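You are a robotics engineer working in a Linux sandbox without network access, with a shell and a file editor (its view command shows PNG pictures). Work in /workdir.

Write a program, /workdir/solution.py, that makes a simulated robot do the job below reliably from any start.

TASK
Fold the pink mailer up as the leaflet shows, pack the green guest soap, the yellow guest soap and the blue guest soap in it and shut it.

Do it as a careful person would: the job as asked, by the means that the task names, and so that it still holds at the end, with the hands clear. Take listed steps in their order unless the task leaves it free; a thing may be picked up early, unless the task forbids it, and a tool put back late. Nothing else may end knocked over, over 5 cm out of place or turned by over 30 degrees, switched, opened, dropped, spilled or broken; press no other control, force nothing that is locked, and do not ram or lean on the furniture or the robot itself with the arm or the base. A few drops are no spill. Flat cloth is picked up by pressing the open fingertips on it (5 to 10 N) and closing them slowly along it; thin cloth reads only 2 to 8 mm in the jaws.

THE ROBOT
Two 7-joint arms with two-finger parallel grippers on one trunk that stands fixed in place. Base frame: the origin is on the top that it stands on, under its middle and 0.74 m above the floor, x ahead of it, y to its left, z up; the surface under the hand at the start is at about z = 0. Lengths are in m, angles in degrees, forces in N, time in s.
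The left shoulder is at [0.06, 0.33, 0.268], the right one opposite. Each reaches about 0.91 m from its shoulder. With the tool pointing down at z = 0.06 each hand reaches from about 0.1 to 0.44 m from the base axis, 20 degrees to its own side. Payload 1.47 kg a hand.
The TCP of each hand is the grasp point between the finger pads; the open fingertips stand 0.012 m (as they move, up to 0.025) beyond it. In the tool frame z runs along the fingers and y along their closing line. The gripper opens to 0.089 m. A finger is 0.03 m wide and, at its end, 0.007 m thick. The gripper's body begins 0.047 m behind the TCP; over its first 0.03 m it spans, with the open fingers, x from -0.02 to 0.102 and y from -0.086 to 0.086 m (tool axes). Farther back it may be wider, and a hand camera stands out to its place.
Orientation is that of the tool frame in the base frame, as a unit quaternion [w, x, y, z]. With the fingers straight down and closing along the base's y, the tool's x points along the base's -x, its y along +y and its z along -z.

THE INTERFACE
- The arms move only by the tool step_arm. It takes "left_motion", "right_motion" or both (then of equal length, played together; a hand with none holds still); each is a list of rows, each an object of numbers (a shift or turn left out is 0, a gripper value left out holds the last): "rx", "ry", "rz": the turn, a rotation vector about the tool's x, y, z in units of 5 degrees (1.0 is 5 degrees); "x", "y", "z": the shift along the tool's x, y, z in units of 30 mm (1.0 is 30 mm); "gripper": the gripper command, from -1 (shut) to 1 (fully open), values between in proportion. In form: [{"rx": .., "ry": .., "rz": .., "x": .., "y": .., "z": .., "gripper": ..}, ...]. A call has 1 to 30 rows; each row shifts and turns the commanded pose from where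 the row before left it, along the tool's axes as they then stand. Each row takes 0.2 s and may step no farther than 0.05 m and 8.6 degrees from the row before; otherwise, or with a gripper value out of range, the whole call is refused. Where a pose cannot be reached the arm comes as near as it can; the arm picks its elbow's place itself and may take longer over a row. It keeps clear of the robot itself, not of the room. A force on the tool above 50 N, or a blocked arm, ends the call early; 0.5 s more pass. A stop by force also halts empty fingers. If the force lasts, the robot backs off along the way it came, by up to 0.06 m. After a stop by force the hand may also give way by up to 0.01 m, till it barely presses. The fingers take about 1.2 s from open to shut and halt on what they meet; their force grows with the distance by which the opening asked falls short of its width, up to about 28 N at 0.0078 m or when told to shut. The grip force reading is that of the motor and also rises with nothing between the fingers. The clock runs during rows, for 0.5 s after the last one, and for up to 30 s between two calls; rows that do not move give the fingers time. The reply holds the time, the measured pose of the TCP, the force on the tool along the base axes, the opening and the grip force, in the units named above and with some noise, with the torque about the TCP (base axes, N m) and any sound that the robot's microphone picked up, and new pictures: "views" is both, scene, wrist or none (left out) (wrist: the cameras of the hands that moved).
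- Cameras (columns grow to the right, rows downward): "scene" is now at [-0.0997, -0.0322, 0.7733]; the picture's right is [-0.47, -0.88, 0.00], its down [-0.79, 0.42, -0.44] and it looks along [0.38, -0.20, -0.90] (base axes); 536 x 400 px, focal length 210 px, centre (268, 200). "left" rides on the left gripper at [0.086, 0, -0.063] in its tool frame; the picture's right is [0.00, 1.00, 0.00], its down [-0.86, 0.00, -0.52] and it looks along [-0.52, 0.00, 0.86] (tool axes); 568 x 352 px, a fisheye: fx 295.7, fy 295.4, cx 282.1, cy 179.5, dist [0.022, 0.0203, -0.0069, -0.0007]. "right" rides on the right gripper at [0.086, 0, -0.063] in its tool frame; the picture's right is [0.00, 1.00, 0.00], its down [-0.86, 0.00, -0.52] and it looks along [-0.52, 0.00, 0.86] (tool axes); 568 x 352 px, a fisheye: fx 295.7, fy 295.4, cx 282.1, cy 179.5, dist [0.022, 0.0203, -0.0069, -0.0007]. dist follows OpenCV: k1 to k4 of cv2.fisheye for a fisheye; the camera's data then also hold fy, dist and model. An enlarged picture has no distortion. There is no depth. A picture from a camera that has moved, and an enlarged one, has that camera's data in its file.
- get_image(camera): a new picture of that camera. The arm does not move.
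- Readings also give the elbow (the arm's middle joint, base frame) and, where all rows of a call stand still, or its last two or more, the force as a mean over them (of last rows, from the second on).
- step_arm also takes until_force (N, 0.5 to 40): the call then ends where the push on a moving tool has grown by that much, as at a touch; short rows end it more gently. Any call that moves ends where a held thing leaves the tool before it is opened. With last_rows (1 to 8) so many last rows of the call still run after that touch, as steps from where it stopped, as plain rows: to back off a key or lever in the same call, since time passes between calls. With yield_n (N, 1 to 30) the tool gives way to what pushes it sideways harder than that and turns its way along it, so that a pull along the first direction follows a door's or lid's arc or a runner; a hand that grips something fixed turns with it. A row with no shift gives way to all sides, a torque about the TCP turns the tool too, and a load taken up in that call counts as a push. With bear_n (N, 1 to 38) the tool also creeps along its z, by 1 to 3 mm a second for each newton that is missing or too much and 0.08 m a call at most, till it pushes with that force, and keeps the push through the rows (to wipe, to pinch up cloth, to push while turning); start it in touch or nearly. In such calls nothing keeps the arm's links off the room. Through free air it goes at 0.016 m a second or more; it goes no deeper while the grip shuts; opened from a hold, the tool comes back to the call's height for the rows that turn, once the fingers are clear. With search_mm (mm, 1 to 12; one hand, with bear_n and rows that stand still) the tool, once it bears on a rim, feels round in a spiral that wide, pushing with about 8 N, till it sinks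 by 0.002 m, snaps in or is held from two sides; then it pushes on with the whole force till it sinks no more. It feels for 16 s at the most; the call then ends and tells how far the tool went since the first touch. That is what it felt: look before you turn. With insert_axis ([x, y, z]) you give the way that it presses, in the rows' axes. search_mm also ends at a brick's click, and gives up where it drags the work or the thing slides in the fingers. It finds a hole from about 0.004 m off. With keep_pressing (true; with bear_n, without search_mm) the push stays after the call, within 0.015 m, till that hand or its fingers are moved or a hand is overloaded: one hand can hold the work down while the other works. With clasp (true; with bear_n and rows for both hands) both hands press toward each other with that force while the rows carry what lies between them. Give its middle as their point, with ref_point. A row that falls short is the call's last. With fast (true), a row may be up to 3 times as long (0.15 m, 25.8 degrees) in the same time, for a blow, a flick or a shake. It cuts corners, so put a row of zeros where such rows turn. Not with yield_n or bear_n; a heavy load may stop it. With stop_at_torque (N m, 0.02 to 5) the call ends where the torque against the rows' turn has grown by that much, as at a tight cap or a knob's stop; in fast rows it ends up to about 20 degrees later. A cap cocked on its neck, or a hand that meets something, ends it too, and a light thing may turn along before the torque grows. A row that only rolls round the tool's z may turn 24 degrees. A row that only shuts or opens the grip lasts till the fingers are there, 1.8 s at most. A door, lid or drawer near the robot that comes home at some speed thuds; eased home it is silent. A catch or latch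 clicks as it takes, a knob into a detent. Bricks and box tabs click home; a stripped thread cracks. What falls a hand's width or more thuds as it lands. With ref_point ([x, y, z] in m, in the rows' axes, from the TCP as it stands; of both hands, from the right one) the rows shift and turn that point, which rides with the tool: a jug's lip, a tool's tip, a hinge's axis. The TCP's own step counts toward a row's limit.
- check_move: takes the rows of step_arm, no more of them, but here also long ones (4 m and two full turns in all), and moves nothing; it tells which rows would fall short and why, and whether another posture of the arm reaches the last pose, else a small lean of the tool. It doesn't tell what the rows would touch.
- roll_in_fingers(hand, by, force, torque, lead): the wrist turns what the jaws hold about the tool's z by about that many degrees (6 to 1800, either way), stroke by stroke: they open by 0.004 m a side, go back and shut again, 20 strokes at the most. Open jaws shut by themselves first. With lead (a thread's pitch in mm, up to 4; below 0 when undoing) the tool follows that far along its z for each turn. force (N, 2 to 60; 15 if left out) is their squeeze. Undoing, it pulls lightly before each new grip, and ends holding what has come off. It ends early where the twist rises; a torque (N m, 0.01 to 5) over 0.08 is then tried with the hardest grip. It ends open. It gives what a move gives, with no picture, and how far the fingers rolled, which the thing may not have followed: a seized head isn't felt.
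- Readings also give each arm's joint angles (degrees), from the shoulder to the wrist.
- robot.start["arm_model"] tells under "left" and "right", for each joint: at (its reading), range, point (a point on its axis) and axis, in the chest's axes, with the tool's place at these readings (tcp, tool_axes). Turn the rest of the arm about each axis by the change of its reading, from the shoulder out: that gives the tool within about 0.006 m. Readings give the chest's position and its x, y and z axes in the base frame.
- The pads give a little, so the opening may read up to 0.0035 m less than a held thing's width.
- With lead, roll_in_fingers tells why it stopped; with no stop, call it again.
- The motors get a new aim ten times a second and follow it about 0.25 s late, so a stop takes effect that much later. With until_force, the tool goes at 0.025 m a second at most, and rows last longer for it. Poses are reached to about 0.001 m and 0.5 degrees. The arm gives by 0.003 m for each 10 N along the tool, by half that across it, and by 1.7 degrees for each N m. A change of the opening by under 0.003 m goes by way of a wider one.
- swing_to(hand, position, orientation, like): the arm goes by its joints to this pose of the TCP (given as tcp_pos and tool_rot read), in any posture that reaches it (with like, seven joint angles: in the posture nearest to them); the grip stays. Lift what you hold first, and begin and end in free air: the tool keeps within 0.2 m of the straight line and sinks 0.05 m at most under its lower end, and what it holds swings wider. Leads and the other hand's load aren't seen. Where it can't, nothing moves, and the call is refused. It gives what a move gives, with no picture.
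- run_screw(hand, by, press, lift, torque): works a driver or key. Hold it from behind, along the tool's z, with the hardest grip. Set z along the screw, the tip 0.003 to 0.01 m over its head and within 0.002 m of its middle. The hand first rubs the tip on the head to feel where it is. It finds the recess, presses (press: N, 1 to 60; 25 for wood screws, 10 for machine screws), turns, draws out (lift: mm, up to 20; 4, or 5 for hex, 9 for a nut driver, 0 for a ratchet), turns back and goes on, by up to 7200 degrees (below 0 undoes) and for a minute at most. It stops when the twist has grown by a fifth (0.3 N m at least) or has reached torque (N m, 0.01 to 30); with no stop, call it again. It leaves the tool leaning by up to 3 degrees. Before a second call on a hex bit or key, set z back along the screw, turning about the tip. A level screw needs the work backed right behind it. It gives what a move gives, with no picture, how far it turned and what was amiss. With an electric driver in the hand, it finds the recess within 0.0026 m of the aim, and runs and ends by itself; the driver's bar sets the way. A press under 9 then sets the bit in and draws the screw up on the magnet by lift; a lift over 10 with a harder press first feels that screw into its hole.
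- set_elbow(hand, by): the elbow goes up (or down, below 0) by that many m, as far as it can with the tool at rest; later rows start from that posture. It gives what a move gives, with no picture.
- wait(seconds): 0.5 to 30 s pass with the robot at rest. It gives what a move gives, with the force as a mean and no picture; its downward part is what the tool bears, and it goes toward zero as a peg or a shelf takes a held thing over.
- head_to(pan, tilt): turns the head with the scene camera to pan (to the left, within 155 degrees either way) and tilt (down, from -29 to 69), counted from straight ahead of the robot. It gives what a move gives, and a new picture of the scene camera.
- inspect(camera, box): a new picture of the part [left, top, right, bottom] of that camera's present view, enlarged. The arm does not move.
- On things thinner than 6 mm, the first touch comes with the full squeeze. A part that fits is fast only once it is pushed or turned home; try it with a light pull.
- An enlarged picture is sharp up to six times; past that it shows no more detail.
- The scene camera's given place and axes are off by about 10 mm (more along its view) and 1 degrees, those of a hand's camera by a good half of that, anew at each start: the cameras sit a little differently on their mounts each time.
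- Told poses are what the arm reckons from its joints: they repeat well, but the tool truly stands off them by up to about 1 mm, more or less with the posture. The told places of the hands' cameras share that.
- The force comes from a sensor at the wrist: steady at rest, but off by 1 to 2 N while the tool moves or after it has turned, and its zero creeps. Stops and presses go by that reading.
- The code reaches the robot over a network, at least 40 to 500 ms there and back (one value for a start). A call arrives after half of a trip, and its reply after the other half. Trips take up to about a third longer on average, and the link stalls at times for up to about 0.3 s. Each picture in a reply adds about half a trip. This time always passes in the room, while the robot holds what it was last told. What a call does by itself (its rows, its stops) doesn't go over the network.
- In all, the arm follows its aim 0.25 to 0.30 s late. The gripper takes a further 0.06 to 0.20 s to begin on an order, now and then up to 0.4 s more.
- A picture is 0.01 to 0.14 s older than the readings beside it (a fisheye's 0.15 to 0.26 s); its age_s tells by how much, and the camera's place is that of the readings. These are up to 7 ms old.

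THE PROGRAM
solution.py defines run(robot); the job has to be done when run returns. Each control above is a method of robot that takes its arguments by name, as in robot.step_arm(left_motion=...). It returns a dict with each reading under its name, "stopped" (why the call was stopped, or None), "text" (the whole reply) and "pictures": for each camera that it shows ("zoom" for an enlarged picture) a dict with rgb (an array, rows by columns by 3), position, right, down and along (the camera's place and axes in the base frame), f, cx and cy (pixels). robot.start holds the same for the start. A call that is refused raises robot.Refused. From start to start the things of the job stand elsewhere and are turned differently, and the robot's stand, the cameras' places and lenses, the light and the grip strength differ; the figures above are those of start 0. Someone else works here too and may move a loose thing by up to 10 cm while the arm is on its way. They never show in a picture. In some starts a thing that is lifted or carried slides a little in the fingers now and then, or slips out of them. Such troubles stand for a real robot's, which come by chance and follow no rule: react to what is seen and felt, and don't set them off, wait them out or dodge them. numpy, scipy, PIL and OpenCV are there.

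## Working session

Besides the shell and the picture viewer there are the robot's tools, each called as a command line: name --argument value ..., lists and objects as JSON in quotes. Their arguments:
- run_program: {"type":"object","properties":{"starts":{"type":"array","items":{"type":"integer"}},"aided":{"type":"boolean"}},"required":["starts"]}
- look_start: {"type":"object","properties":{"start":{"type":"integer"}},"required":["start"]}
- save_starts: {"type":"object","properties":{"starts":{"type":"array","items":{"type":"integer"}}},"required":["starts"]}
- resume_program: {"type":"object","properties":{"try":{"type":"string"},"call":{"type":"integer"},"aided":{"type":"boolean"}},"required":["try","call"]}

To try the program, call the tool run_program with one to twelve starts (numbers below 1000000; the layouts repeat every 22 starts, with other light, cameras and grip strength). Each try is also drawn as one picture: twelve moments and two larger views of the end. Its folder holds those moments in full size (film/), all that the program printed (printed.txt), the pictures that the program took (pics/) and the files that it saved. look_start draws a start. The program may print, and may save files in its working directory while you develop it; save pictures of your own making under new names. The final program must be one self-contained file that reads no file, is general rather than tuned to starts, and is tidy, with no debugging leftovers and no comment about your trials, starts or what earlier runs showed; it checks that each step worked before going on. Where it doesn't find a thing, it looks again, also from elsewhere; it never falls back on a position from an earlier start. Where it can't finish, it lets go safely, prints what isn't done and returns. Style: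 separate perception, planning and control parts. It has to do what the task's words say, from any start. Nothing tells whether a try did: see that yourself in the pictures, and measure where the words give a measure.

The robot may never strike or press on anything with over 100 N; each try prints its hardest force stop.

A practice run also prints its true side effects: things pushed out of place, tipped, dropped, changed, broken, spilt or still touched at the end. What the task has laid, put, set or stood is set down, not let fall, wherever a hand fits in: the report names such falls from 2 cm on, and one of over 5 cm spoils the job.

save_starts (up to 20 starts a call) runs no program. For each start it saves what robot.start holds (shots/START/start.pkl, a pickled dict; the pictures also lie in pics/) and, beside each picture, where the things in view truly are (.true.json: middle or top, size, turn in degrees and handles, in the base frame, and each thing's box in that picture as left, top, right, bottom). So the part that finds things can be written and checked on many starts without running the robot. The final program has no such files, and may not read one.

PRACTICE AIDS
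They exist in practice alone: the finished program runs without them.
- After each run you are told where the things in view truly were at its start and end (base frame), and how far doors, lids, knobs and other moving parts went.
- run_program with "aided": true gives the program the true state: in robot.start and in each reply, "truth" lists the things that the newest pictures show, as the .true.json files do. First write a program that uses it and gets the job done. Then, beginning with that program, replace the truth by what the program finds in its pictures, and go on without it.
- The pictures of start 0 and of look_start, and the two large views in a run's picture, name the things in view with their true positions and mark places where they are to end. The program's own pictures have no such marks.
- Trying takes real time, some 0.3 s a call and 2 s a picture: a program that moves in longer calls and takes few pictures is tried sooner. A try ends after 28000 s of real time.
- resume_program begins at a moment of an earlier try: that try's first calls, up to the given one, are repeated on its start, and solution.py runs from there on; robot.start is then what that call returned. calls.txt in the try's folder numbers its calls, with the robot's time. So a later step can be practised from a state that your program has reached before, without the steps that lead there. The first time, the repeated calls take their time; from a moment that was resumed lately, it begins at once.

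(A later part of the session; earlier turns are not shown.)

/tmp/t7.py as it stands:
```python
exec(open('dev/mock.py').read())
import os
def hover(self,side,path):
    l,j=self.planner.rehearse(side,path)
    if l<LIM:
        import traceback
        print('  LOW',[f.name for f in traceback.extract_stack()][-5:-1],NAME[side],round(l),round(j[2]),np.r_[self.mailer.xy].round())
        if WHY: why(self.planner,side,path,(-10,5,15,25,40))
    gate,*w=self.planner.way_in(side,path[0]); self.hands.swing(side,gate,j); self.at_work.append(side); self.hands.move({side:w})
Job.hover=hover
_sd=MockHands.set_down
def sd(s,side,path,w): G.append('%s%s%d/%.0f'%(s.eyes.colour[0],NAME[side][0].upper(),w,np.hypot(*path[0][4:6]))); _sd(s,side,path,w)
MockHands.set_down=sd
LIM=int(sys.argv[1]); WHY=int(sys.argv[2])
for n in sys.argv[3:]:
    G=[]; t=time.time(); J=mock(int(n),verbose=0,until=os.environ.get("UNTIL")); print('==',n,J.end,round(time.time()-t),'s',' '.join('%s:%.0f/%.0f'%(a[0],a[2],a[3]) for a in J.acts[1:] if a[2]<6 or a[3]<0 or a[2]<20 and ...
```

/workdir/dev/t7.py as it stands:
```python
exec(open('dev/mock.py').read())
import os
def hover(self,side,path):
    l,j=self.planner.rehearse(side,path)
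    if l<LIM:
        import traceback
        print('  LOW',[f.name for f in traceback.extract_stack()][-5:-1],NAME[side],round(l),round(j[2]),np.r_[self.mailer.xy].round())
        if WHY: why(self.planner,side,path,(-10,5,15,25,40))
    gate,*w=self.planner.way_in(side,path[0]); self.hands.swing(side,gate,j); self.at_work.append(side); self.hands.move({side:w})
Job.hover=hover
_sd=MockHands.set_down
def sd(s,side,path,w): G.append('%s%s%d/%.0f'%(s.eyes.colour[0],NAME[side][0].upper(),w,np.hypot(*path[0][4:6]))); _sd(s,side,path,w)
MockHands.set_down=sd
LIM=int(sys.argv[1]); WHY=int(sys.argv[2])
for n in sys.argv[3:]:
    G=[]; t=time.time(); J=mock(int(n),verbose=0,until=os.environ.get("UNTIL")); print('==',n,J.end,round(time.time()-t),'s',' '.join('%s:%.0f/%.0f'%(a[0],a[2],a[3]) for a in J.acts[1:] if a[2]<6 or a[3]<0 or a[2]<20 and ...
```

```bash
cd /workdir && sed -n 1,30p src/c_planning.py && sed -n 160,182p src/c_planning.py && sed -n 318,437p src/c_planning.py && sed -n 505,648p src/c_planning.py
```

```text
# ======================================================================================================
# Planning: the strokes that fold the card, where to work, and how the arms get there
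# ======================================================================================================
# Card springs back by about two fifths of a fold, so each crease is bent well past where it is to stay.

CRUISE = 250                                # height of the fingertips between jobs, above the standing lid
AHEAD = Frame(0, 0, -90)                    # the mailer is worked on with its lid away from the robot
LOOKOUT = (240, 305, 330, 90, 12, -5)
STANDBY = (365, 330, 330, 90, 0, -5)
OUTLOOKS = ((330, 300, 330, 90, -20, 0), (130, 260, 290, 10, 0, 0), (200, 310, 250, 250, 12, 10), LOOKOUT)
SWIVELS = np.arange(-30, 61, 5)             # the leans of the elbow to choose from
BERTH = 10                                  # the robot keeps its hands this much farther from its bases
UPRIGHT = 90.8                              # slope of the lid while a side is folded
SLOTS, SLOT_Y = (55, 0, -55), 4             # where the soaps lie in the box
LEANS, STEEP_LEANS = (0, 15, -15, 22, -22, 30, -30), (38, -38, -46, -54, -62)
SKEWS = (0, 15, -15, 33, -33)               # a soap in a tight spot is taken with the hand leaning and askew
LOW_LIFT, HIGH_LIFT = 28, 70                # a soap is carried over the table and over the box's wall

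# Spots on opposite edges where a finger of the left hand and one of the right can take the flat blank between them:
# X, Y and the bearing of the push.
CLASPS = ([((-X, Y, 0), (X, Y, 180)) for X, Y in ((87.5, 223), (135.7, 165), (147, 77), (147, -77))]
          + [((front, -104.5, 90), (end, 250, 270)) for front, end in ((80, 55), (-30, 55), (30, -55), (-80, -55))])
CLASPS = np.array(CLASPS + [spots[::-1] for spots in CLASPS])
BLANK_MIDDLE = np.array([0, 52])
BLANK_CORNERS = np.array([(side * X, Y, 0) for side in NAME for X, Y in (
    (50, -104), (123, -101), (147, -88), (214, -47), (217, 0), (214, 47), (147, 88), (136, 182), (82, 244), (30, 250))])



def side_edge(mailer, side):
    return Edge(mailer, side, (103.2, 29), (1, 0), (0, 1), 111, 0)


def front_finger(mailer, side, fold, clear, X=70):
    below = np.interp(fold, [60, 90], [18, 8])
    _, Y, z = card_point({"front": fold}, "front", 0, -104.5 + below * (fold >= 90), -HALF_CARD)[0]
    return mailer.pose(side, X, Y - BLADE - clear, max(2.5, z - below * (fold < 90)), TO_FRONT)


def fold_front(mailer, side, top, X=70):
    rest = min(mailer.folds["front"], 75)
    return [front_finger(mailer, side, rest, 8, X)] + [
        front_finger(mailer, side, fold, -2, X) for fold in sweep(rest, top, 6)]


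def leave_front(mailer, side, top):
    return [front_finger(mailer, side, fold, 0) for fold in sweep(top - 8, 70, 12)] + [
        at_height(front_finger(mailer, side, 70, 0), 75)]


def ear_finger(mailer, side, wall, fold, clear=0, radius=36, camera=TO_FRONT, out=0, back=0):


def tuck_in(mailer, side):
    """Astride the tuck's crease, the front finger curls the tuck under; the back one then brings the lid down."""
    def fingers(slope, tuck, depth):
        folds = {**mailer.folds, "lid": slope - mailer.folds["back"], "tuck": tuck}
        _, Y, z = card_point(folds, "tuck", 0, 204.3 + depth, -HALF_CARD)[0]
        return mailer.pose(side, -10, Y, z, TO_END, back=-15, gap=45, at=(0, 22.5, 0))

    path = [fingers(*stage) for stage in through((lid_slope(mailer.folds), mailer.folds["tuck"], 32), (146, 70, 32),
                                                 (147, 127, 32), (155, 131, 28), (167, 114, 19))]
    return [shifted(path[0], z=10)] + path + [shifted(path[-1], mailer.way(0, Y), z)
                                              for Y, z in through((0, 0), (-18, -2), (-19, -16))]


def lower_lid(mailer, side, slope):
    """Comes down on the lid and turns it to that slope."""
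    def finger(lid, clear=0):
        _, Y, z = card_point({**mailer.folds, "lid": lid}, "lid", 0, 192.5, -HALF_CARD - clear)[0]
        return mailer.pose(side, -25, Y, z, TO_FRONT, at=(BLADE, 0, 0))

    return [finger(mailer.folds["lid"], 10), *map(finger, sweep(mailer.folds["lid"], slope - mailer.folds["back"], 2.5))]


class Grasp:
    """One hand's hold on a soap: `quarter` turns from along it, and a lean toward the hand's camera.

    Fingers that come down with a skew turn the soap square to themselves as they shut.
    """

    def __init__(self, side, quarter, lean, skew):
        self.kind = self.side, self.quarter, self.lean, self.skew = side, quarter, lean, skew
        self.width = SOAP_SIZE[1 - quarter % 2]
        self.span = self.width * cos(skew) + SOAP_SIZE[quarter % 2] * abs(sin(skew))
        self.open, self.tight = min(WIDE, self.span + 21), self.width - 8

    def squared(self, soap):
        return Frame(*soap.xy, soap.yaw + self.skew)

    def pose(self, soap, lift, gap):
        along = Frame(*soap.xy, soap.yaw + 90 * self.quarter)
        ahead = np.sign(self.lean) * np.interp(abs(self.lean), [15, 45], [8, -4])
        return along.pose(RIGHT, ahead, 0, lift + 9 + BLADE * abs(sin(self.lean)), TO_END, self.lean, gap=gap)

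    def path(self, stages):
        return [self.pose(soap, lift, self.tight) for soap, lift in stages]


class Planner:
    """Chooses places, grasps and postures that keep the arms clear of the room and of the things."""

    def __init__(self, start):
        self.arms = {side: Arm(start["arm_model"][NAME[side]], np.array(start["chest position"])) for side in NAME}
        self.low, self.high = np.array([-260.0, -425]), np.array([590.0, 425])
        self.scene, self.lead, self.stations, self.failures, self.standing_by = None, LEFT, {}, [], {}
        for side, arm in self.arms.items():
            points = arm.forward(self.best_posture(side, [AHEAD.pose(side, *STANDBY)])[1][None])[0][0]
            self.standing_by[side] = np.linspace(points[:-1], points[1:], 8).reshape(-1, 3)

    def lay_out(self, scene):
        """Sets where the mailer lies for each stage. The lead hand is the one with more of the table beside it."""
        table, self.scene = scene.table, scene
        self.low[1], self.high[1] = min(-440, table.low[1] - 38), max(440, table.high[1] + 38)
        self.lead = LEFT if table.high[1] > -table.low[1] else RIGHT
        aside, edge = -self.lead, table.high[0]
        flat = min(100, table.free_ahead(-5 * aside, 45) - 298, table.free_ahead(10 * aside, 90) - 260)
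        if edge < flat + 265:
            flat = max(flat, edge - 175)
        self.stations["flat"] = Frame(flat, 10 * aside, AHEAD.yaw)
        for name, x, y, from_edge, lane, half_width, from_things in (
                ("lid", 205, 100, 70, 100, 120, 188), ("front", 255, 15, 40, 15, 120, 95),
                (-self.lead, 275, 90, 32, -75, 45, 104), (self.lead, 275, -55, 25, 110, 45, 104),
                ("shut", 275, 130, 25, 130, 110, 80)):
            x = min(x, edge - from_edge, table.free_ahead(lane * aside, half_width) - from_things)
            self.stations[name] = Frame(x, y * aside, AHEAD.yaw)

    def leeway(self, side, joints):
        """How far postures are from the mast, the other arm, where walls may stand and what the joints allow."""
        arm = self.arms[side]
        points, axes, _ = arm.forward(joints)
        (*_, upper, elbow, wrist, _, hand, _), axes = points.swapaxes(0, 1), axes.swapaxes(0, 1)
        links = np.array([upper, elbow + 50 * axes[3], elbow - 50 * axes[3], *np.linspace(elbow, wrist, 5)[1:-1],
                          wrist + 30 * axes[5], wrist - 30 * axes[5], hand])[..., :2]
        room = [(links - self.low).min(2), (self.high - links).min(2), np.linalg.norm(links, axis=2) - 15,
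                215 - side * links[..., 1]]
        return np.minimum(np.min(room, (0, 1)) - 50, 4 * arm.play(joints))

    def way_in(self, side, pose):
        """From a gate on the arm's own side, where it can swing freely, round its base to above a pose."""
        base = BASE[side]
        radius, heading = np.linalg.norm(pose[:2] - base), bearing(pose[:2] - base)
        twist, gate = wrap(pose[3] - heading), 10 * side
        stages = np.linspace([280, gate, CRUISE, gate + np.clip(twist, -140, 140), 0, 0, pose[6]],
                             [radius, heading, max(CRUISE, pose[2]), heading + twist, *pose[4:]],
                             2 + int(abs(gate - heading) / 12))
        return [np.array([*(base + spin(heading)[:, 0] * radius), *rest]) for radius, heading, *rest in stages]

    def rehearse(self, side, path):
        """The best posture at the gate for the way in, along a path and out again."""
        trip = self.way_in(side, path[0]) + path + self.way_in(side, path[-1])[::-1]
        return self.best_posture(side, sampled(trip, 45, 15))

    def best_posture(self, side, poses):
        """The least leeway on the way through some poses, and the posture at the first that leaves most of it."""
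        arm = self.arms[side]
        first, reached = arm.postures(poses[0], SWIVELS)
        joints, least = first.copy(), np.where(reached, 30.0, -100)
        for pose in poses:
            going = least > -40
            if going.any():
                joints[going], reached = arm.follow(joints[going], pose)
                least[going] = np.where(reached, np.minimum(least[going], self.leeway(side, joints[going])), -100)
        least[1:] = np.minimum(least[1:], least[:-1] + 5)           # a swing may end a little short of its swivel
        best = np.argmax(least - 0.1 * abs(SWIVELS - 20))
        return least[best], first[best]

    def is_free(self, side, path, margin=4):
        points = np.vstack([hand_points(pose) for pose in sampled(self.way_in(side, path[0]) + path, 40, 20)])
        room = min(self.scene.room_around(points, BERTH).min(), self.scene.to_soaps(points).min())
        return room > margin and self.rehearse(side, path)[0] > 0
                    slides_from(goal, cost, first or (stages, fingers))
                    break
        raise Trouble("there is no room to slide the blank")

    def in_the_way(self, soap, margin=25):
        """Whether a soap lies where the unfolded mailer will be or pass."""
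        mailer, points = self.scene.mailer, soap.placed(block_points((-35, 35), (-22.5, 22.5), (0, 0)))
        places = [self.stations[name] for name in ("lid", "front", LEFT, RIGHT)]
        if abs(wrap(mailer.yaw - AHEAD.yaw)) > 85:
            places += self.turning_places()[:36:2]
        if lid_slope(mailer.folds) < 30:
            places += slide(mailer, mailer, self.stations["flat"])
        return Mailer(0, 0, 0).distance(np.vstack([place.local(points) for place in places])).min() < margin

    def _passes(self, colour, grasp, stages, gap):
        """Whether hand and soap keep clear through the stages, each a place of the soap and its lift."""
        scene = self.scene
        hand = np.vstack([hand_points(grasp.pose(soap, lift, gap)) for soap, lift in stages])
        load = [soap.placed(block_points((-35, 35), (-22.5, 22.5), (lift, lift + 20))) for soap, lift in stages if lift > 9]
        points = np.vstack([hand, *load])
        near = points[(np.linalg.norm(points[:, :2] - scene.mailer.xy, axis=1) < 280) & (points[:, 2] < 210)]
        snug = (near[:, 2] <= 20) | scene.mailer.contains(stages[0][0])
        return (min(scene.room_around(points).min(), scene.room_around(hand, BERTH).min()) > 8
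                and scene.to_soaps(points, colour).min() > 2
                and (scene.mailer.distance(near) > np.where(snug, 2.5, 11)).all())

    def nearer_side(self, place):
        return min(NAME, key=lambda side: np.linalg.norm(place.xy - BASE[side]))

    def can_carry(self, side, path, margin):
        """Whether an arm has that much leeway on a path, and passes the other arm as it stands by."""
        trip = self.way_in(side, path[0]) + path
        hand = np.array([drawn_back(pose, distance)[:3] for pose in trip for distance in (70, 170, 270)])
        apart = np.linalg.norm(hand[:, None] - self.standing_by[-side], axis=2).min()
        return (apart > 212 or side * path[0][1] < 0) and self.rehearse(side, path)[0] > margin

    def grasps(self, colour, soap, quarters, leans, skews=(0,)):
        """The grasps that have room at a soap: the plainest first, and last those that have failed."""
        sides = [self.nearer_side(soap)] + [-self.nearer_side(soap)] * (abs(soap.xy[1]) < 260).item()
        choices = [Grasp(*kind) for kind in itertools.product(sides, quarters, leans, skews)]
        choices.sort(key=lambda grasp: (self.failures.count((colour, grasp.kind)), sides.index(grasp.side),
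                                        abs(grasp.lean) + 2 * abs(grasp.skew), grasp.width))
        for grasp in (grasp for grasp in choices if grasp.span + 9 < WIDE):
            for grasp.open in (grasp.open, grasp.span + 9):
                if self._passes(colour, grasp, [(grasp.squared(soap), lift) for lift in (0, 9)], grasp.open):
                    if self.can_carry(grasp.side, [grasp.pose(grasp.squared(soap), 0, grasp.open)], 4):
                        yield grasp
                    break

    def route(self, colour, grasp, ending):
        """A short, low and clear way for a soap round the arm's base and on through the stages of `ending`, or None."""
        soap, base = grasp.squared(self.scene.soaps[colour]), BASE[grasp.side]

        def polar(place, lift):
            heading = bearing(place.xy - base)
            return np.array([np.linalg.norm(place.xy - base), heading, wrap(place.yaw + 90 * grasp.quarter - heading), lift])

        def stage(node):
            radius, heading, twist, lift = origin + cell * node
            return Frame(*(base + spin(heading)[:, 0] * radius), heading + twist - 90 * grasp.quarter), lift

        def is_clear(node):
            return self._passes(colour, grasp, [stage(node)], grasp.width)

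        origin, cell = polar(soap, LOW_LIFT), np.array([20, 4, 15, HIGH_LIFT - LOW_LIFT])
        goal, steps = np.round((polar(*ending[0]) - origin) / cell), np.array(list(itertools.product((-1, 0, 1), repeat=4)))
        queue, seen = [(0, 0, [(0, 0, 0, 0)])], set()
        while queue and len(seen) < 1500:
            _, cost, nodes = heapq.heappop(queue)
            last = nodes[-1]
            if last in seen or cost and is_clear(last) and not is_clear(np.mean(nodes[-2:], 0)):
                continue
            seen.add(last)
            if cost and not is_clear(last):
                continue
            if (last == goal).all():
                path = grasp.path([(soap, 0), (soap, LOW_LIFT), *map(stage, nodes[1:-1]), *ending])
                return path if self.can_carry(grasp.side, path, 0) else None
            for node in last + steps[last[3] + steps[:, 3] >= 0]:
                spent = cost + np.linalg.norm(node - last) + 0.3 * node[3] ** 2
                heapq.heappush(queue, (spent + 3 * np.linalg.norm(node - goal), spent, nodes + [tuple(node)]))
        return None

    def free_slot(self, colour):
        """The slot for a soap: one that those which follow it from its side need not be carried over."""
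        mailer, others = self.scene.mailer, dict(self.scene.soaps)
        side = self.nearer_side(others.pop(colour))
        taken = [mailer.local(soap.xy)[0] for soap in others.values() if mailer.contains(soap)]
        following = sum(self.nearer_side(soap) == side for soap in others.values() if not mailer.contains(soap))
        wanted = side * SLOTS[following]
        return max(SLOTS, key=lambda X: (min([abs(X - other) for other in taken] + [45]), -abs(X - wanted)))

    def packing(self, colour):
        """A grasp, a path and a free place in the box to which they take a soap, or None."""
        mailer, soap, slot = self.scene.mailer, self.scene.soaps[colour], self.free_slot(colour)
        for grasp in self.grasps(colour, soap, (0, 2), (15,), SKEWS[:3] if mailer.contains(soap) else [0]):
            ending = [(Frame(*mailer.point(X, Y)[:2], mailer.yaw - 90 - 90 * grasp.quarter), lift)
                      for X, Y, lift in ((140 * grasp.side, -20, HIGH_LIFT), (slot, -10, HIGH_LIFT),
                                         (slot, SLOT_Y - 2, HIGH_LIFT), (slot, SLOT_Y, 3))]
            start, goal = grasp.squared(soap), ending[-1][0]
            path = (grasp.path([(start, 3), (start, LOW_LIFT), (goal, LOW_LIFT), (goal, 3)]) if mailer.contains(soap)
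                    else self.route(colour, grasp, ending))
            if path:
                return grasp, path, goal
        return None

    def is_handy(self, colour, spot):
        """Whether a soap at that spot lies off the card and is easy to take."""
        off_card = self.scene.mailer.distance(spot.point(0, 0)[None]) > 45
        return off_card and any(self.grasps(colour, spot, range(4), LEANS[:3]))

    def is_parked(self, colour, spot):
        """Whether a soap at that spot is out of the mailer's way and can be packed from there."""
        outward = abs(wrap(spot.yaw - bearing(spot.xy - BASE[self.nearer_side(spot)]))) < 91
        return not self.in_the_way(spot, 37) and any(self.grasps(colour, spot, [0 if outward else 2], [15]))

    def spots(self, colour, grasp, is_wanted):
        """Free spots of the wanted kind where a grasp can leave a soap, the nearest first."""
        scene, table, soap, base = self.scene, self.scene.table, grasp.squared(self.scene.soaps[colour]), BASE[grasp.side]
        spots = [(Frame(*(base + spin(heading)[:, 0] * radius), heading + twist), twist)
                 for radius in (180, 210, 250, 290, 330, 370) for heading in range(-100, 101, 5)
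                 for twist in range(-180, 180, 45 if radius > 240 else 180)]
        spots.sort(key=lambda entry: entry[0].off(soap, 100) if is_wanted == self.is_handy
                   else entry[0].off(soap, 10) + 120 * abs(sin(entry[1])))
        for spot, _ in spots:
            if (table.at(table.inset, spot.xy) > 42 and table.at(table.to_thing, spot.xy) > 65
                    and spot.off(soap, 35) > 30 and scene.to_soaps(spot.point(0, 0), colour) > 50
                    and np.linalg.norm(drawn_back(grasp.pose(spot, 0, 0), 250)[:2] - base) > 235
                    and self._passes(colour, grasp, [(spot, 0)], grasp.span + 12) and is_wanted(colour, spot)
                    and self.can_carry(grasp.side, [grasp.pose(spot, 0, grasp.open)], 4)):
                yield spot

    def parking(self, colour):
        """A grasp, a path and a spot to set a soap aside, or to get it out of a tight place first; else None."""
        soap = self.scene.soaps[colour]
        tasks = [(self.is_parked, LEANS, [0]), (self.is_parked if self.is_handy(colour, soap) else self.is_handy,
                                                LEANS + STEEP_LEANS, SKEWS)]
        for is_wanted, leans, skews in tasks:
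            for grasp in self.grasps(colour, soap, range(4), leans, skews):
                for spot in itertools.islice(self.spots(colour, grasp, is_wanted), 0, 15, 3):
                    path = self.route(colour, grasp, [(spot, LOW_LIFT), (spot, 0)])
                    if path:
                        return grasp, path, spot
        return None
```

```bash
cd /workdir && ls; cat dev/b.sh; cat dev/replay.py; ls dev | tr '\n' ' '; ls -d */*115_start71 */*115_start69 2>/dev/null
```

```text
__pycache__
dev
keep
mont.py
pics
runs
shots
solution.py
src
start0
#!/bin/bash
# usage: dev/b.sh "TRUTH=1; RESUME='runs/..../0123_look.pkl'; STOP=('fold_ears',1)"
cd /workdir; cat src/*.py > solution.py
echo "
TRUTH=0; FROM=None; RESUME=None; STOP=None; MOST=200
$1
RESUME = RESUME and '/workdir/' + RESUME" >> solution.py
cat dev/shim.py >> solution.py
python3 -c "import ast;ast.parse(open('solution.py').read())"
"""Offline replay of a clean run's pictures."""
import sys, glob, json, os, pickle, numpy as np
from PIL import Image
def load_src():
    g = {}
    exec(compile(''.join(open(f).read() for f in sorted(glob.glob('/workdir/src/*.py'))), 'sol', 'exec'), g)
    return g
def pic(f):
    p = json.load(open(f[:-4] + '.json')); p['rgb'] = np.array(Image.open(f).convert('RGB')); return p
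def files(run): return sorted(glob.glob(f'/workdir/runs/{run}/pics/*.png'), key=lambda f: int(os.path.basename(f).split('_')[0]))
def cam(f): return os.path.basename(f)[:-4].split('_')[1]
def num(f): return int(os.path.basename(f).split('_')[0])
def eyes_of(G, run):
    F = [f for f in files(run) if num(f) > 0]
    z = next(i for i, f in enumerate(F) if cam(f) == 'zoom')
    E = G['Eyes'](lambda name, **k: {'pictures': {'zoom': pic(F[z])}})
    E.overview = E._view('scene', pic(F[0]))
    E.survey([E._view(cam(f), pic(f)) for f in F[z - 12:z]])
    return E, F[z + 1:]
def view(E, f): return E._view(cam(f).replace('zoom', 'scene'), pic(f))
a.sh abort.txt b.sh cam.py cl.py ctl.py dbg.py ed.py endview.py j.sh l.sh lf.py lib0.py lk.py lk_common.txt m.sh mc.py mk.sh mock.py model.py nearlooks.py off.py p1.py p2.py p3.py p4.py pinchstat.py plan0.py pv.py replay.py s.sh shim.py show.py soapdev.py soapeval.py soapfeat.py soapset.py soapshow.py t1.py t30.py t31.py t7.py tr.py trim.py w.sh runs/115_start69
runs/115_start71
```

```bash
cd /workdir && cat dev/shim.py; echo ------; cat runs/115_start69/printed.txt; echo -----; sed -n 1,140p runs/115_start69/calls.txt | cut -c1-200; ls runs/115_start69
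```

```text
# ---------------------------------------------------------------- DEV SHIM
import pickle, time, zlib, os, traceback
np.set_printoptions(suppress=True, linewidth=200, precision=1)
LOG = open('log.txt', 'w')
def log(*a): print(*a, file=LOG, flush=True)
def key_name(k): return 'pink mailer ' + ({'front': 'front wall', 'back': 'back wall', 'lid': 'lid', 'tuck': 'tuck flap', 'bottom': 'x'}[k] if isinstance(k, str) else NAME[k[1]] + ' ' + {'outer': 'outer wall', 'top': 'wall top', 'inner': 'inner wall', 'wing': 'lid wing'}.get(k[0], k[0]))
def ab(k): return k[0].upper() if isinstance(k, str) else NAME[k[1]][0] + ''.join(w[0] for w in k[0].split()).upper()
def fmt(M): return '(%.0f,%.0f,%.1f) ' % (*M.xy, M.yaw) + ' '.join('%s=%.0f' % (ab(k), v) for k, v in M.folds.items() if abs(v) > 1.5)
def truth_mailer(T, old):
    m = T.get('pink mailer')
    K = {'pink mailer back wall': (0, 51.5), 'pink mailer front wall': (0, -51.5), 'pink mailer right outer wall': (103.2, 0), 'pink mailer left outer wall': (-103.2, 0)}
    P = [(K[n], T[n]['pivot']) for n in K if n in T] + ([((0, 0), m['centre'])] if m else [])
    for s in NAME:
        o = T.get('pink mailer %s outer wall' % NAME[s]); i = T.get('pink mailer %s inner wall' % NAME[s])
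        if o: P.append(((s * (103.2 + 26.5 * cos(o['now'])), 0), o['centre']))
        if i and i['centre'][2] < 0.003: P += [((s * 163.2, 0), i['pivot']), ((s * 188.7, 0), i['centre'])]
    if len(P) < 2: return old
    A = np.array([p[0] for p in P], float); Q = np.array([p[1][:2] for p in P]) * 1000; a = A - A.mean(0); q = Q - Q.mean(0)
    yaw = math.degrees(math.atan2((a[:, 0] * q[:, 1] - a[:, 1] * q[:, 0]).sum(), (a * q).sum()))
    return Mailer(*(Q.mean(0) - spin(yaw) @ A.mean(0)), yaw, {k: T[key_name(k)]['now'] if key_name(k) in T else old.folds[k] for k in PANELS})
def truth_soaps(T): return {c: Frame(*np.array(T[c + ' guest soap']['centre'][:2]) * 1000, T[c + ' guest soap']['yaw']) for c in SOAPS if c + ' guest soap' in T}
def flat_m(M): return (*M.xy, M.yaw, dict(M.folds))
def flat_s(S): return {c: (*f.xy, f.yaw) for c, f in S.items()}
class Dbg:
    def __init__(s, robot, state):
        s.r = robot; s.start = dict(robot.start); s.Refused = robot.Refused; s.n = 0; s.T = {}; s.pics = []; s.act = ''
        if state: s.start['arm_model'] = state['arm_model']; s.n = state['n']
    def __getattr__(s, name):
        def f(**k):
            s.n += 1; prev = s.job.hands.last
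            try: r = getattr(s.r, name)(**k)
            except s.Refused as e: log('  #%d REFUSED' % s.n, name, str(e)[:200]); raise
            s.T.update({t['name']: t for t in r.get('truth', [])})
            for c, p in (r.get('pictures') or {}).items():
                p = dict(p); p['png'] = cv2.imencode('.png', p.pop('rgb'))[1].tobytes(); s.pics.append((k.get('camera', c), p))
            ex = [l for l in r['text'].split('\n') if not l.startswith(('t:', 'left_', 'right_', 'chest', 'head pan', 'stops so far', 'hardest', 'taken', 'truth')) and 'joints allow' not in l and 'as much as was asked' not in l]
            if name in ('step_arm', 'swing_to', 'wait'):
                H = s.job.hands; keep = H.last; H.last = r; B = s.job.scene.mailer if s.job.scene else Frame(0, 0, 0)
                log('  #%d' % s.n, name[:5], 't%.0f' % r['t'], ' '.join('%s%s F%s g%.1f' % (NAME[q][0], B.local(H.measured(q)[:3]).round(1).tolist(), np.r_[spin(-B.yaw) @ H.force(q)[:2], H.force(q)[2]].round().astype(int).tolist(), H.gap(q)) for q in NAME).replace(', ', ','), ' | '.join(ex)[:240]); H.last = keep
                joints_log(s, name, k, prev, r)
            return r
        return f
JLOG = open('joints.txt', 'w'); ROWS = {LEFT: [], RIGHT: []}
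_row = Hands._row
def row(self, side, pose): ROWS[side].append(pose); return _row(self, side, pose)
Hands._row = row
def joints_log(s, name, k, prev, r):
    P = s.job.planner; out = []
    for q in NAME:
        now = np.array(r[NAME[q] + '_joint angles']); j = None
        if name == 'swing_to' and k['hand'] == NAME[q]: j = np.array(k['like'])
        if name == 'step_arm' and ROWS[q]:
            j = np.array(prev[NAME[q] + '_joint angles']); rows = ROWS[q]
            if r['stopped'] or 'short by' in r['text']:
                m = re.search(r'row (\d+)', r['text']); H = s.job.hands; keep = H.last; H.last = r; rows = rows[:int(m.group(1)) - 1 if m else 0] + [H.measured(q)]; H.last = keep
            for p in rows[::-1][::2][::-1]: j = P.arms[q].follow(j[None], p)[0][0]
        ROWS[q] = []
        if j is not None: out.append('%s %s lee %.0f err %.0f' % (NAME[q][0], now.round(1).tolist(), P.leeway(q, now[None])[0], abs(j - now).max()) + (' pred %s' % j.round().tolist() if abs(j - now).max() > 4 else ''))
    print('#%d' % s.n, s.act, name[:5], ' | '.join(out), 'LEANT' * ('leant' in r['text']), file=JLOG, flush=True)
def dump(job, kind, before, **more):
    R = job.hands.robot; S = job.scene
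    state = dict(n=R.n, arm_model=R.start['arm_model'], errors=job.eyes.errors, mailer=flat_m(S.mailer), soaps=flat_s(S.soaps), latched=job.latched, aim=job.hands.aim,
                 extra={k: v for k, v in job.__dict__.items() if k not in ('hands', 'eyes', 'planner', 'expected')})
    pickle.dump(dict(kind=kind, act=R.act, before=before, pics=R.pics, truth=R.T, state=state, **more), open('%04d_%s.pkl' % (R.n, kind), 'wb')); R.pics = []
def wrap_eye(name):
    real = getattr(Eyes, name, None)
    def f(self, *a):
        job = JOB; R = job.hands.robot; R.T = {}; R.pics = []; S = self.scene; before = (flat_m(S.mailer), flat_s(S.soaps)); t = time.process_time(); out = None
        try:
            if TRUTH or not real:
                if name == 'look': self.all_views(); out = True; S.mailer = truth_mailer(R.T, a[0]); S.soaps.update(truth_soaps(R.T))
                else: self.picture(a[0])
                if name == 'confirm_soap':
                    out = truth_soaps(R.T)[a[1]]; out.yaw = S.soaps[a[1]].yaw + (out.yaw - S.soaps[a[1]].yaw + 90) % 180 - 90
                    if out.off(S.soaps[a[1]], 30) > 20: S.soaps[a[1]] = out; raise Trouble('soap moved')
            else:
                out = real(self, *a)
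            return out
        finally:
            if name == 'look':
                log('LOOK #%d' % R.n, fmt(S.mailer), '%.1fs' % (time.process_time() - t), {c[0]: np.r_[f.xy, f.yaw].round().astype(int).tolist() for c, f in S.soaps.items()})
                if R.T and not TRUTH: log('TRUE     ', fmt(truth_mailer(R.T, S.mailer)), {c[0]: np.r_[f.xy, f.yaw].round().astype(int).tolist() for c, f in truth_soaps(R.T).items()})
            dump(job, name, before, args=[flat_m(x) if isinstance(x, Mailer) else x for x in a])
    setattr(Eyes, name, f)
for name in ('look', 'confirm', 'confirm_soap'): wrap_eye(name)
_attempt = Job.attempt
def attempt(self, action, *a):
    R = self.hands.robot; R.act = action.__name__; log('ACT #%d' % R.n, R.act, [x.xy.round().tolist() if isinstance(x, Frame) else x for x in a])
    COUNT[R.act] = COUNT.get(R.act, 0) + 1
    if STOP and COUNT.get(STOP[0], 0) >= STOP[1] or sum(COUNT.values()) > MOST: raise Unfinished('dev stop')
    def act(*a):
        try: return action(*a)
        except Trouble as e: log('TROUBLE', e, [(f.name, f.lineno) for f in traceback.extract_tb(e.__traceback__)][1:]); raise
    act.__name__ = action.__name__
    return _attempt(self, act, *a)
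Job.attempt = attempt; COUNT = {}
_survey = Eyes.survey
def survey(self, views):
    R = JOB.hands.robot
    try: _survey(self, views)
    finally: pickle.dump(dict(pics=R.pics, truth=R.T, table=self.scene and self.scene.table.__dict__, blank=self.scene and flat_m(self.scene.mailer), arm_model=R.start['arm_model']), open('survey.pkl', 'wb'))
    log('SURVEY', fmt(self.scene.mailer), self.scene.table.low, self.scene.table.high)
Eyes.survey = survey
_init = Job.__init__
def init(self, robot):
    global JOB
    state = RESUME and pickle.load(open(RESUME, 'rb'))['state']
    R = Dbg(robot, state); R.job = JOB = self; _init(self, R)
    if state:
        sv = pickle.load(open(os.path.dirname(RESUME) + '/survey.pkl', 'rb')); pickle.dump(sv, open('survey.pkl', 'wb'))
        tb = Table.__new__(Table); tb.__dict__ = sv['table']; tb.open = np.minimum(tb.inset, np.linalg.norm(tb.CELLS[:, :, None] - POSTS, axis=3).min(2) - 60); tb.bare = tb.to_thing > 0; E = self.eyes; E.errors = state['errors']; E.scene = Scene(tb, Mailer(*state['mailer'])); E.scene.soaps = {c: Frame(*v) for c, v in state['soaps'].items()}
        p = dict(sv['pics'][0][1]); p['rgb'] = cv2.imdecode(np.frombuffer(p['png'], np.uint8), 1); E.overview = E._view('scene', p)
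        def pc(p): p = dict(p); p['rgb'] = cv2.imdecode(np.frombuffer(p['png'], np.uint8), 1); return p
        V = [E._view(c, pc(p)) for c, p in sv['pics'][-4:-1]]; blank = Mailer(*sv['blank']) if 'blank' in sv else truth_mailer(sv['truth'], Mailer(0, 0, 0)); E.backdrops = [(v, blank) for v in V]
        self.__dict__.update(state['extra']); self.hands.aim = state['aim']; self.planner.lay_out(E.scene); R.act = "resume"; D = pickle.load(open(RESUME, "rb")); E.scene.mailer = Mailer(*D["before"][0]); E.look(Mailer(*D["args"][0]))
Job.__init__ = init
_run = run
def run(robot):
    try: _run(robot)
    except Exception: traceback.print_exc(file=LOG); print(traceback.format_exc()[-600:]); LOG.flush()
    if STOP or MOST < 200: robot.head_to(pan=150, tilt=-20)
_step = Job.step
def step(self, name, *a, **k):
    global FROM
    if FROM and FROM not in name: self.steps_done = self.__dict__.get("steps_done", []) + [name]
    if name in self.__dict__.setdefault("steps_done", []): return
    FROM = None; _step(self, name, *a, **k); self.steps_done = self.steps_done + [name]
Job.step = step
if 'main' in globals(): Job.run = main
def snap(job, cams=('scene',)):
    for c in cams:
        if c == 'scene': job.eyes.close_up(job.mailer)
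        else: job.eyes.picture(c)
    if job.hands.robot.T: log('TRUE     ', fmt(truth_mailer(job.hands.robot.T, job.mailer)))
------
park one: a pose is out of reach
park one: a pose is out of reach
park one: a pose is out of reach
withdraw: a pose is out of reach
park one: a pose is out of reach
park one: a pose is out of reach
park one: a pose is out of reach
park one: a pose is out of reach
park one: a pose is out of reach
withdraw: a pose is out of reach
withdraw: a pose is out of reach
park one: a pose is out of reach
The mailer is folded, packed and shut.
-----
1 1.4 s head_to
2 4.1 s step_arm
3 5.5 s step_arm
4 9.3 s swing_to
5 10.7 s step_arm
6 14.1 s swing_to
7 14.3 s get_image
8 14.7 s get_image
9 15.0 s get_image
10 18.0 s swing_to
11 20.8 s swing_to
12 20.9 s get_image
13 21.3 s get_image
14 21.6 s get_image
15 27.6 s swing_to
16 33.5 s swing_to
17 33.7 s get_image
18 34.0 s get_image
19 34.4 s get_image
20 38.3 s swing_to
21 42.1 s swing_to
22 42.4 s get_image
23 42.7 s get_image
24 43.0 s get_image
25 44.5 s inspect
26 55.5 s get_image
27 55.9 s get_image
28 56.2 s get_image
29 56.9 s inspect
30 61.9 s step_arm
31 63.6 s swing_to
32 65.6 s step_arm
33 69.0 s step_arm
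34 69.2 s get_image
35 70.5 s step_arm
36 73.2 s step_arm
37 75.8 s step_arm
38 76.7 s swing_to
39 78.2 s step_arm
40 81.4 s swing_to
41 81.6 s get_image
42 81.9 s get_image
43 82.3 s get_image
44 82.9 s inspect
45 88.5 s step_arm
46 90.2 s swing_to
47 92.2 s step_arm
48 93.9 s step_arm
49 96.6 s step_arm
50 99.2 s step_arm
51 100.2 s swing_to
52 101.7 s step_arm
53 103.4 s swing_to
54 103.6 s get_image
55 104.0 s get_image
56 104.3 s get_image
57 105.0 s inspect
58 111.3 s step_arm
59 113.1 s swing_to
60 115.0 s step_arm
61 116.8 s step_arm
62 117.0 s get_image
63 118.5 s step_arm
64 119.8 s step_arm
65 122.6 s step_arm
66 125.1 s step_arm
67 126.1 s swing_to
68 127.5 s step_arm
69 129.2 s swing_to
70 129.4 s get_image
71 129.8 s get_image
72 130.1 s get_image
73 130.8 s inspect
74 136.8 s step_arm
75 138.6 s swing_to
76 140.5 s step_arm
77 142.9 s step_arm
78 143.1 s get_image
79 144.7 s step_arm
80 147.4 s step_arm
81 150.1 s step_arm
82 151.0 s swing_to
83 152.5 s step_arm
84 154.5 s swing_to
85 154.7 s get_image
86 155.0 s get_image
87 155.4 s get_image
88 156.1 s inspect
89 162.4 s step_arm
90 164.2 s swing_to
91 166.1 s step_arm
92 167.8 s step_arm
93 170.5 s step_arm
94 173.0 s step_arm
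95 174.0 s swing_to
96 175.4 s step_arm
97 177.2 s swing_to
98 177.4 s get_image
99 177.7 s get_image
100 178.0 s get_image
101 178.6 s inspect
102 184.4 s step_arm
103 186.1 s swing_to
104 188.1 s step_arm
105 189.8 s step_arm
106 192.5 s step_arm
107 195.1 s step_arm
108 196.1 s swing_to
109 197.6 s step_arm
110 199.3 s swing_to
111 199.5 s get_image
112 199.9 s get_image
113 200.3 s get_image
114 200.9 s inspect
115 206.5 s step_arm
116 208.2 s swing_to
117 210.1 s step_arm
118 211.8 s step_arm
119 214.6 s step_arm
120 217.1 s step_arm
121 218.1 s swing_to
122 219.5 s step_arm
123 221.3 s swing_to
124 221.5 s get_image
125 221.8 s get_image
126 222.1 s get_image
127 222.7 s inspect
128 228.4 s step_arm
129 230.1 s swing_to
130 232.1 s step_arm
131 235.2 s step_arm
132 236.1 s step_arm
133 236.3 s get_image
134 238.1 s step_arm
135 240.6 s step_arm
136 241.9 s step_arm
137 244.7 s step_arm
138 247.2 s step_arm
139 250.9 s swing_to
140 252.4 s step_arm
calls.txt
film
film.png
pics
printed.txt
solution.py
```

```bash
cd /workdir && dev/b.sh "MOST=10" && cat dev/j.sh dev/l.sh dev/m.sh
```

```text
#!/bin/bash
# usage: j.sh RUN_startS [from to]
sed 's/\.[0-9]\([],]\)/\1/g; s/, / /g; s/ step_ / /' $(ls -d /workdir/runs/$1*|head -1)/joints.txt | awk -v a=${2:-0} -v b=${3:-99999} '{n=substr($1,2)+0; if(n>=a&&n<=b) print}'
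#!/bin/bash
# usage: l.sh RUN  [from to]
f=$(ls -d /workdir/runs/$1*|head -1)/log.txt
if [ -z "$2" ]; then grep -v '^  #' $f | sed "s/ [0-9.]*s {.*//; s/ {.*//" | sed -E "s/ [lr]([FB]E|O|T|I)=(8[4-9]|9[0-4])\\b//g" | cut -c1-220; grep "stopped\\|REFUSED\\|short" $f | grep -v TROUBLE | sed "s/; the commanded.*//" | cut -c1-260 | head -20
else awk -v a=$2 -v b=$3 '{n=$0; sub(/^[^#]*#/,"",n); n+=0; if(n>=a&&n<=b) print}' $f | sed "s/ [0-9.]*s {.*//" | cut -c1-220; fi
#!/bin/bash
# mock many layouts on two cores: m.sh LIM N...
cd /workdir; L=$1; shift; printf '%s\n' "$@" | xargs -P2 -n1 sh -c 'python3 dev/t7.py '$L' 0 $0 2>&1 | tail -8 | cut -c1-230'
```

run_program --starts '[69]'

```text
start 69: the program ran to its end; ended at 594 s after 244 calls; force stops 0; side effects: none; picture: runs/116_start69/film.png
truly, at the start (base frame, m): pink mailer middle [0.146, 0.171, 0.002], turned 92.0 degrees; green guest soap middle [0.164, -0.28, 0.01], turned -13.0 degrees; pink mailer inside top [0.142, 0.171, 0.003], turned 92.0 degrees; yellow guest soap middle [0.148, -0.144, 0.01], turned 175.0 degrees; blue guest soap middle [0.097, 0.501, 0.01], turned -23.0 degrees; pink mailer left front ear middle [0.228, 0.052, 0.002], turned to -0.0 degrees (shut 90.0, open 0.0); pink mailer front wall middle [0.224, 0.174, 0.002], turned to 0.0 degrees (shut 90.0, open 0.0); pink mailer left outer wall middle [0.151, 0.041, 0.002], turned to -0.0 degrees (shut 90.0, open 0.0); pink mailer left wall top middle [0.153, 0.011, 0.002], turned to -0.0 degrees (shut 90.0, open 0.0); pink mailer right front ear middle [0.217, 0.296, 0.002], turned to -0.0 degrees (shut 90.0, open 0.0); pink mailer left inner wall middle [0.154, -0.018, 0.002], turned to 0.0 degrees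 (shut 90.0, open 0.0); pink mailer right outer wall middle [0.14, 0.301, 0.002], turned to -0.0 degrees (shut 90.0, open 0.0)
truly, at the end (base frame, m): pink mailer middle [0.206, 0.104, 0.002], turned -91.0 degrees; green guest soap middle [0.24, -0.361, 0.01], turned -10.0 degrees; pink mailer inside top [0.21, 0.104, 0.003], turned -91.0 degrees; yellow guest soap middle [0.237, 0.507, 0.01], turned -135.0 degrees; blue guest soap middle [0.097, 0.501, 0.01], turned -23.0 degrees; pink mailer left lid wing middle [0.342, 0.212, 0.065], turned to 0.0 degrees (shut 90.0, open 0.0); pink mailer tuck flap middle [0.394, 0.1, 0.113], turned to -0.1 degrees (shut 90.0, open 0.0); pink mailer lid middle [0.339, 0.101, 0.065], turned to 7.0 degrees (shut 90.0, open 0.0); pink mailer left back ear middle [0.281, 0.225, 0.016], turned to 0.0 degrees (shut 90.0, open 0.0); pink mailer left outer wall middle [0.209, 0.234, 0.002], turned to 0.2 degrees (shut 90.0, open 0.0); pink mailer left wall top middle [0.21, 0.264, 0.002], turned to -0.0 degrees (shut 90.0, open 0.0); pink mailer back wall middle [0.28, 0.103, 0.017], turned to 34.4 degrees (shut 90.0, open 0.0); pink mailer left inner wall middle [0.211, 0.293, 0.002], turned to -0.0 degrees (shut 90.0, open 0.0); pink mailer right lid wing middle [0.337, -0.01, 0.065], turned to 0.0 degrees (shut 90.0, open 0.0); pink mailer left front ear middle [0.133, 0.228, 0.002], turned to 0.2 degrees (shut 90.0, open 0.0); pink mailer right inner wall middle [0.202, -0.084, 0.002], turned to -0.0 degrees (shut 90.0, open 0.0)
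truly, parts that move: pink mailer left front ear turns from 90 (shut) to 0 (open) degrees: -0 at the start, -1.5 to 1.2 on the way, 0.2 at the end; pink mailer front wall turns from 90 (shut) to 0 (open) degrees: 0 at the start, -0.1 to 0 on the way, -0 at the end; pink mailer left outer wall turns from 90 (shut) to 0 (open) degrees: -0 at the start, -0 to 0.2 on the way, 0.2 at the end; pink mailer left wall top turns from 90 (shut) to 0 (open) degrees: -0 at the start, -0 to -0 on the way, -0 at the end; pink mailer right front ear turns from 90 (shut) to 0 (open) degrees: -0 at the start, -0 to 3 on the way, 0.3 at the end; pink mailer left inner wall turns from 90 (shut) to 0 (open) degrees: 0 at the start, 0 to 0 on the way, -0 at the end; pink mailer right outer wall turns from 90 (shut) to 0 (open) degrees: -0 at the start, -0 to 0.5 on the way, 0.4 at the end; pink mailer right wall top turns from 90 (shut) to 0 (open) degrees: 0 at the start, 0 to 0 on the way, -0 at the end
park one: a pose is out of reach
Not done, nor anything after it: dev stop.
```

```bash
cd /workdir && cat src/*.py > solution.py; dev/l.sh 116_start69; grep -n "short\|reach" runs/116_start69/log.txt | cut -c1-420; dev/j.sh 116_start69 29 80
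```

```text
ACT #0 survey []
SURVEY (147,170,92.4)  [-372. -456.] [280. 856.]
LOOK #29 (147,170,92.4) 
ACT #29 park_one [['green', 'yellow']]
LOOK #52 (147,170,92.4) 
ACT #52 park_one [['yellow']]
TROUBLE a pose is out of reach [('park_one', 2005), ('move_one', 2019), ('move_soap', 2030), ('grasp_soap', 2040), ('reach', 1790), ('go', 1589), ('move', 1570)]
LOOK #66 (147,170,92.4) 
ACT #66 park_one [['yellow']]
LOOK #93 (147,170,92.4) 
ACT #93 clasp [[105.0, 10.0]]
LOOK #117 (241,-35,126.8) 
ACT #117 clasp [[105.0, 10.0]]
LOOK #141 (223,-22,161.0) 
ACT #141 clasp [[105.0, 10.0]]
LOOK #166 (171,-30,219.3) 
ACT #166 clasp [[105.0, 10.0]]
LOOK #191 (104,14,269.0) 
ACT #191 raise_lid [1]
LOOK #220 (104,15,268.6) B=33 L=9
ACT #220 clasp [[205.0, 100.0]]
LOOK #243 (207,104,268.6) B=34 L=8
ACT #243 stand_lid [-1]
  #57 step_ t133 l[-305.6,10.3,206.8] F[0,0,0] g88.3 r[-542.5,-161.0,330.0] F[0,-3,0] g0.0 left hand out of reach, approached as far as the arm can: row 2 (row 2: the arm would meet the other arm; short by 0.016 m and 0.0 degrees)
40:  #57 step_ t133 l[-305.6,10.3,206.8] F[0,0,0] g88.3 r[-542.5,-161.0,330.0] F[0,-3,0] g0.0 left hand out of reach, approached as far as the arm can: row 2 (row 2: the arm would meet the other arm; short by 0.016 m and 0.0 degrees)
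41:TROUBLE a pose is out of reach [('park_one', 2005), ('move_one', 2019), ('move_soap', 2030), ('grasp_soap', 2040), ('reach', 1790), ('go', 1589), ('move', 1570)]
#30 park_one r [-27 -55 19 137 28 94 -13] lee 57 err 0 
#31 park_one swing r [-9 -41 15 144 10 76 29] lee 79 err 0 
#32 park_one r [-2 -48 4 148 10 108 14] lee 52 err 0 
#33 park_one r [-1 -34 7 170 14 73 10] lee 33 err 0 
#34 park_one r [-1 -35 7 171 14 72 10] lee 32 err 0 
#36 park_one r [-0 -19 8 173 16 54 7] lee 21 err 0 
#37 park_one r [-1 -19 8 173 15 55 7] lee 23 err 0 
#38 park_one wait  
#39 park_one r [-10 -9 0 157 0 62 -0] lee 41 err 0 
#40 park_one r [-10 -5 0 158 0 57 -0] lee 40 err 0 
#41 park_one r [-10 -3 0 157 0 56 -0] lee 40 err 1 
#42 park_one r [-10 -3 0 158 0 55 -0] lee 40 err 0 
#43 park_one wait  
#44 park_one r [-10 -9 0 157 0 61 -0] lee 41 err 0 
#45 park_one r [-10 -30 0 137 0 102 -0] lee 41 err 1 
#46 park_one r [-1 -40 8 143 6 76 -6] lee 77 err 1 
#47 park_one r [-1 -40 8 143 6 76 -6] lee 77 err 0 
#48 park_one swing r [-27 -54 19 136 28 94 -13] lee 58 err 2 
#53 park_one swing r [-37 -47 17 133 15 88 -25] lee 79 err 3 
#54 park_one l [-27 -55 19 138 29 92 -13] lee 55 err 0 
#55 park_one swing l [15 -39 -4 145 -3 74 -13] lee 91 err 1 
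#56 park_one l [51 -12 24 127 13 50 -27] lee 35 err 1 
#57 park_one l [51 -9 25 132 13 42 -27] lee 35 err 0 
#58 park_one l [50 -12 24 127 13 50 -27] lee 35 err 0 
#59 park_one l [15 -39 -4 145 -3 74 -14] lee 90 err 1 
#60 park_one l [15 -39 -4 143 -2 76 -13] lee 89 err 0 
#61 park_one swing l [-27 -54 19 136 28 94 -12] lee 58 err 1 
#62 park_one swing r [-27 -55 19 136 28 94 -12] lee 57 err 2 
#67 park_one swing r [-37 -47 17 133 15 88 -25] lee 78 err 3 
#68 park_one l [-26 -55 19 138 29 93 -13] lee 56 err 0 
#69 park_one swing l [15 -39 -4 145 -3 74 -12] lee 90 err 0 
#70 park_one l [53 -15 22 133 19 41 -31] lee 30 err 1 
#71 park_one l [54 6 25 145 21 8 -36] lee 27 err 0 
#72 park_one l [54 6 25 145 22 8 -36] lee 26 err 0 
#74 park_one l [55 18 24 144 19 -2 -37] lee 27 err 0 
#75 park_one l [54 16 25 145 19 -1 -37] lee 27 err 0 
#76 park_one wait  
#77 park_one l [11 -14 25 164 55 33 -117] lee 39 err 8 pred [3 -16 34 164 58 35 -119] 
#78 park_one l [-25 -20 -4 169 36 36 -122] lee 32 err 1 
#79 park_one l [-46 -18 -17 167 25 40 -127] lee 44 err 1 
#80 park_one l [-43 -13 -18 167 30 35 -132] lee 43 err 1 
```

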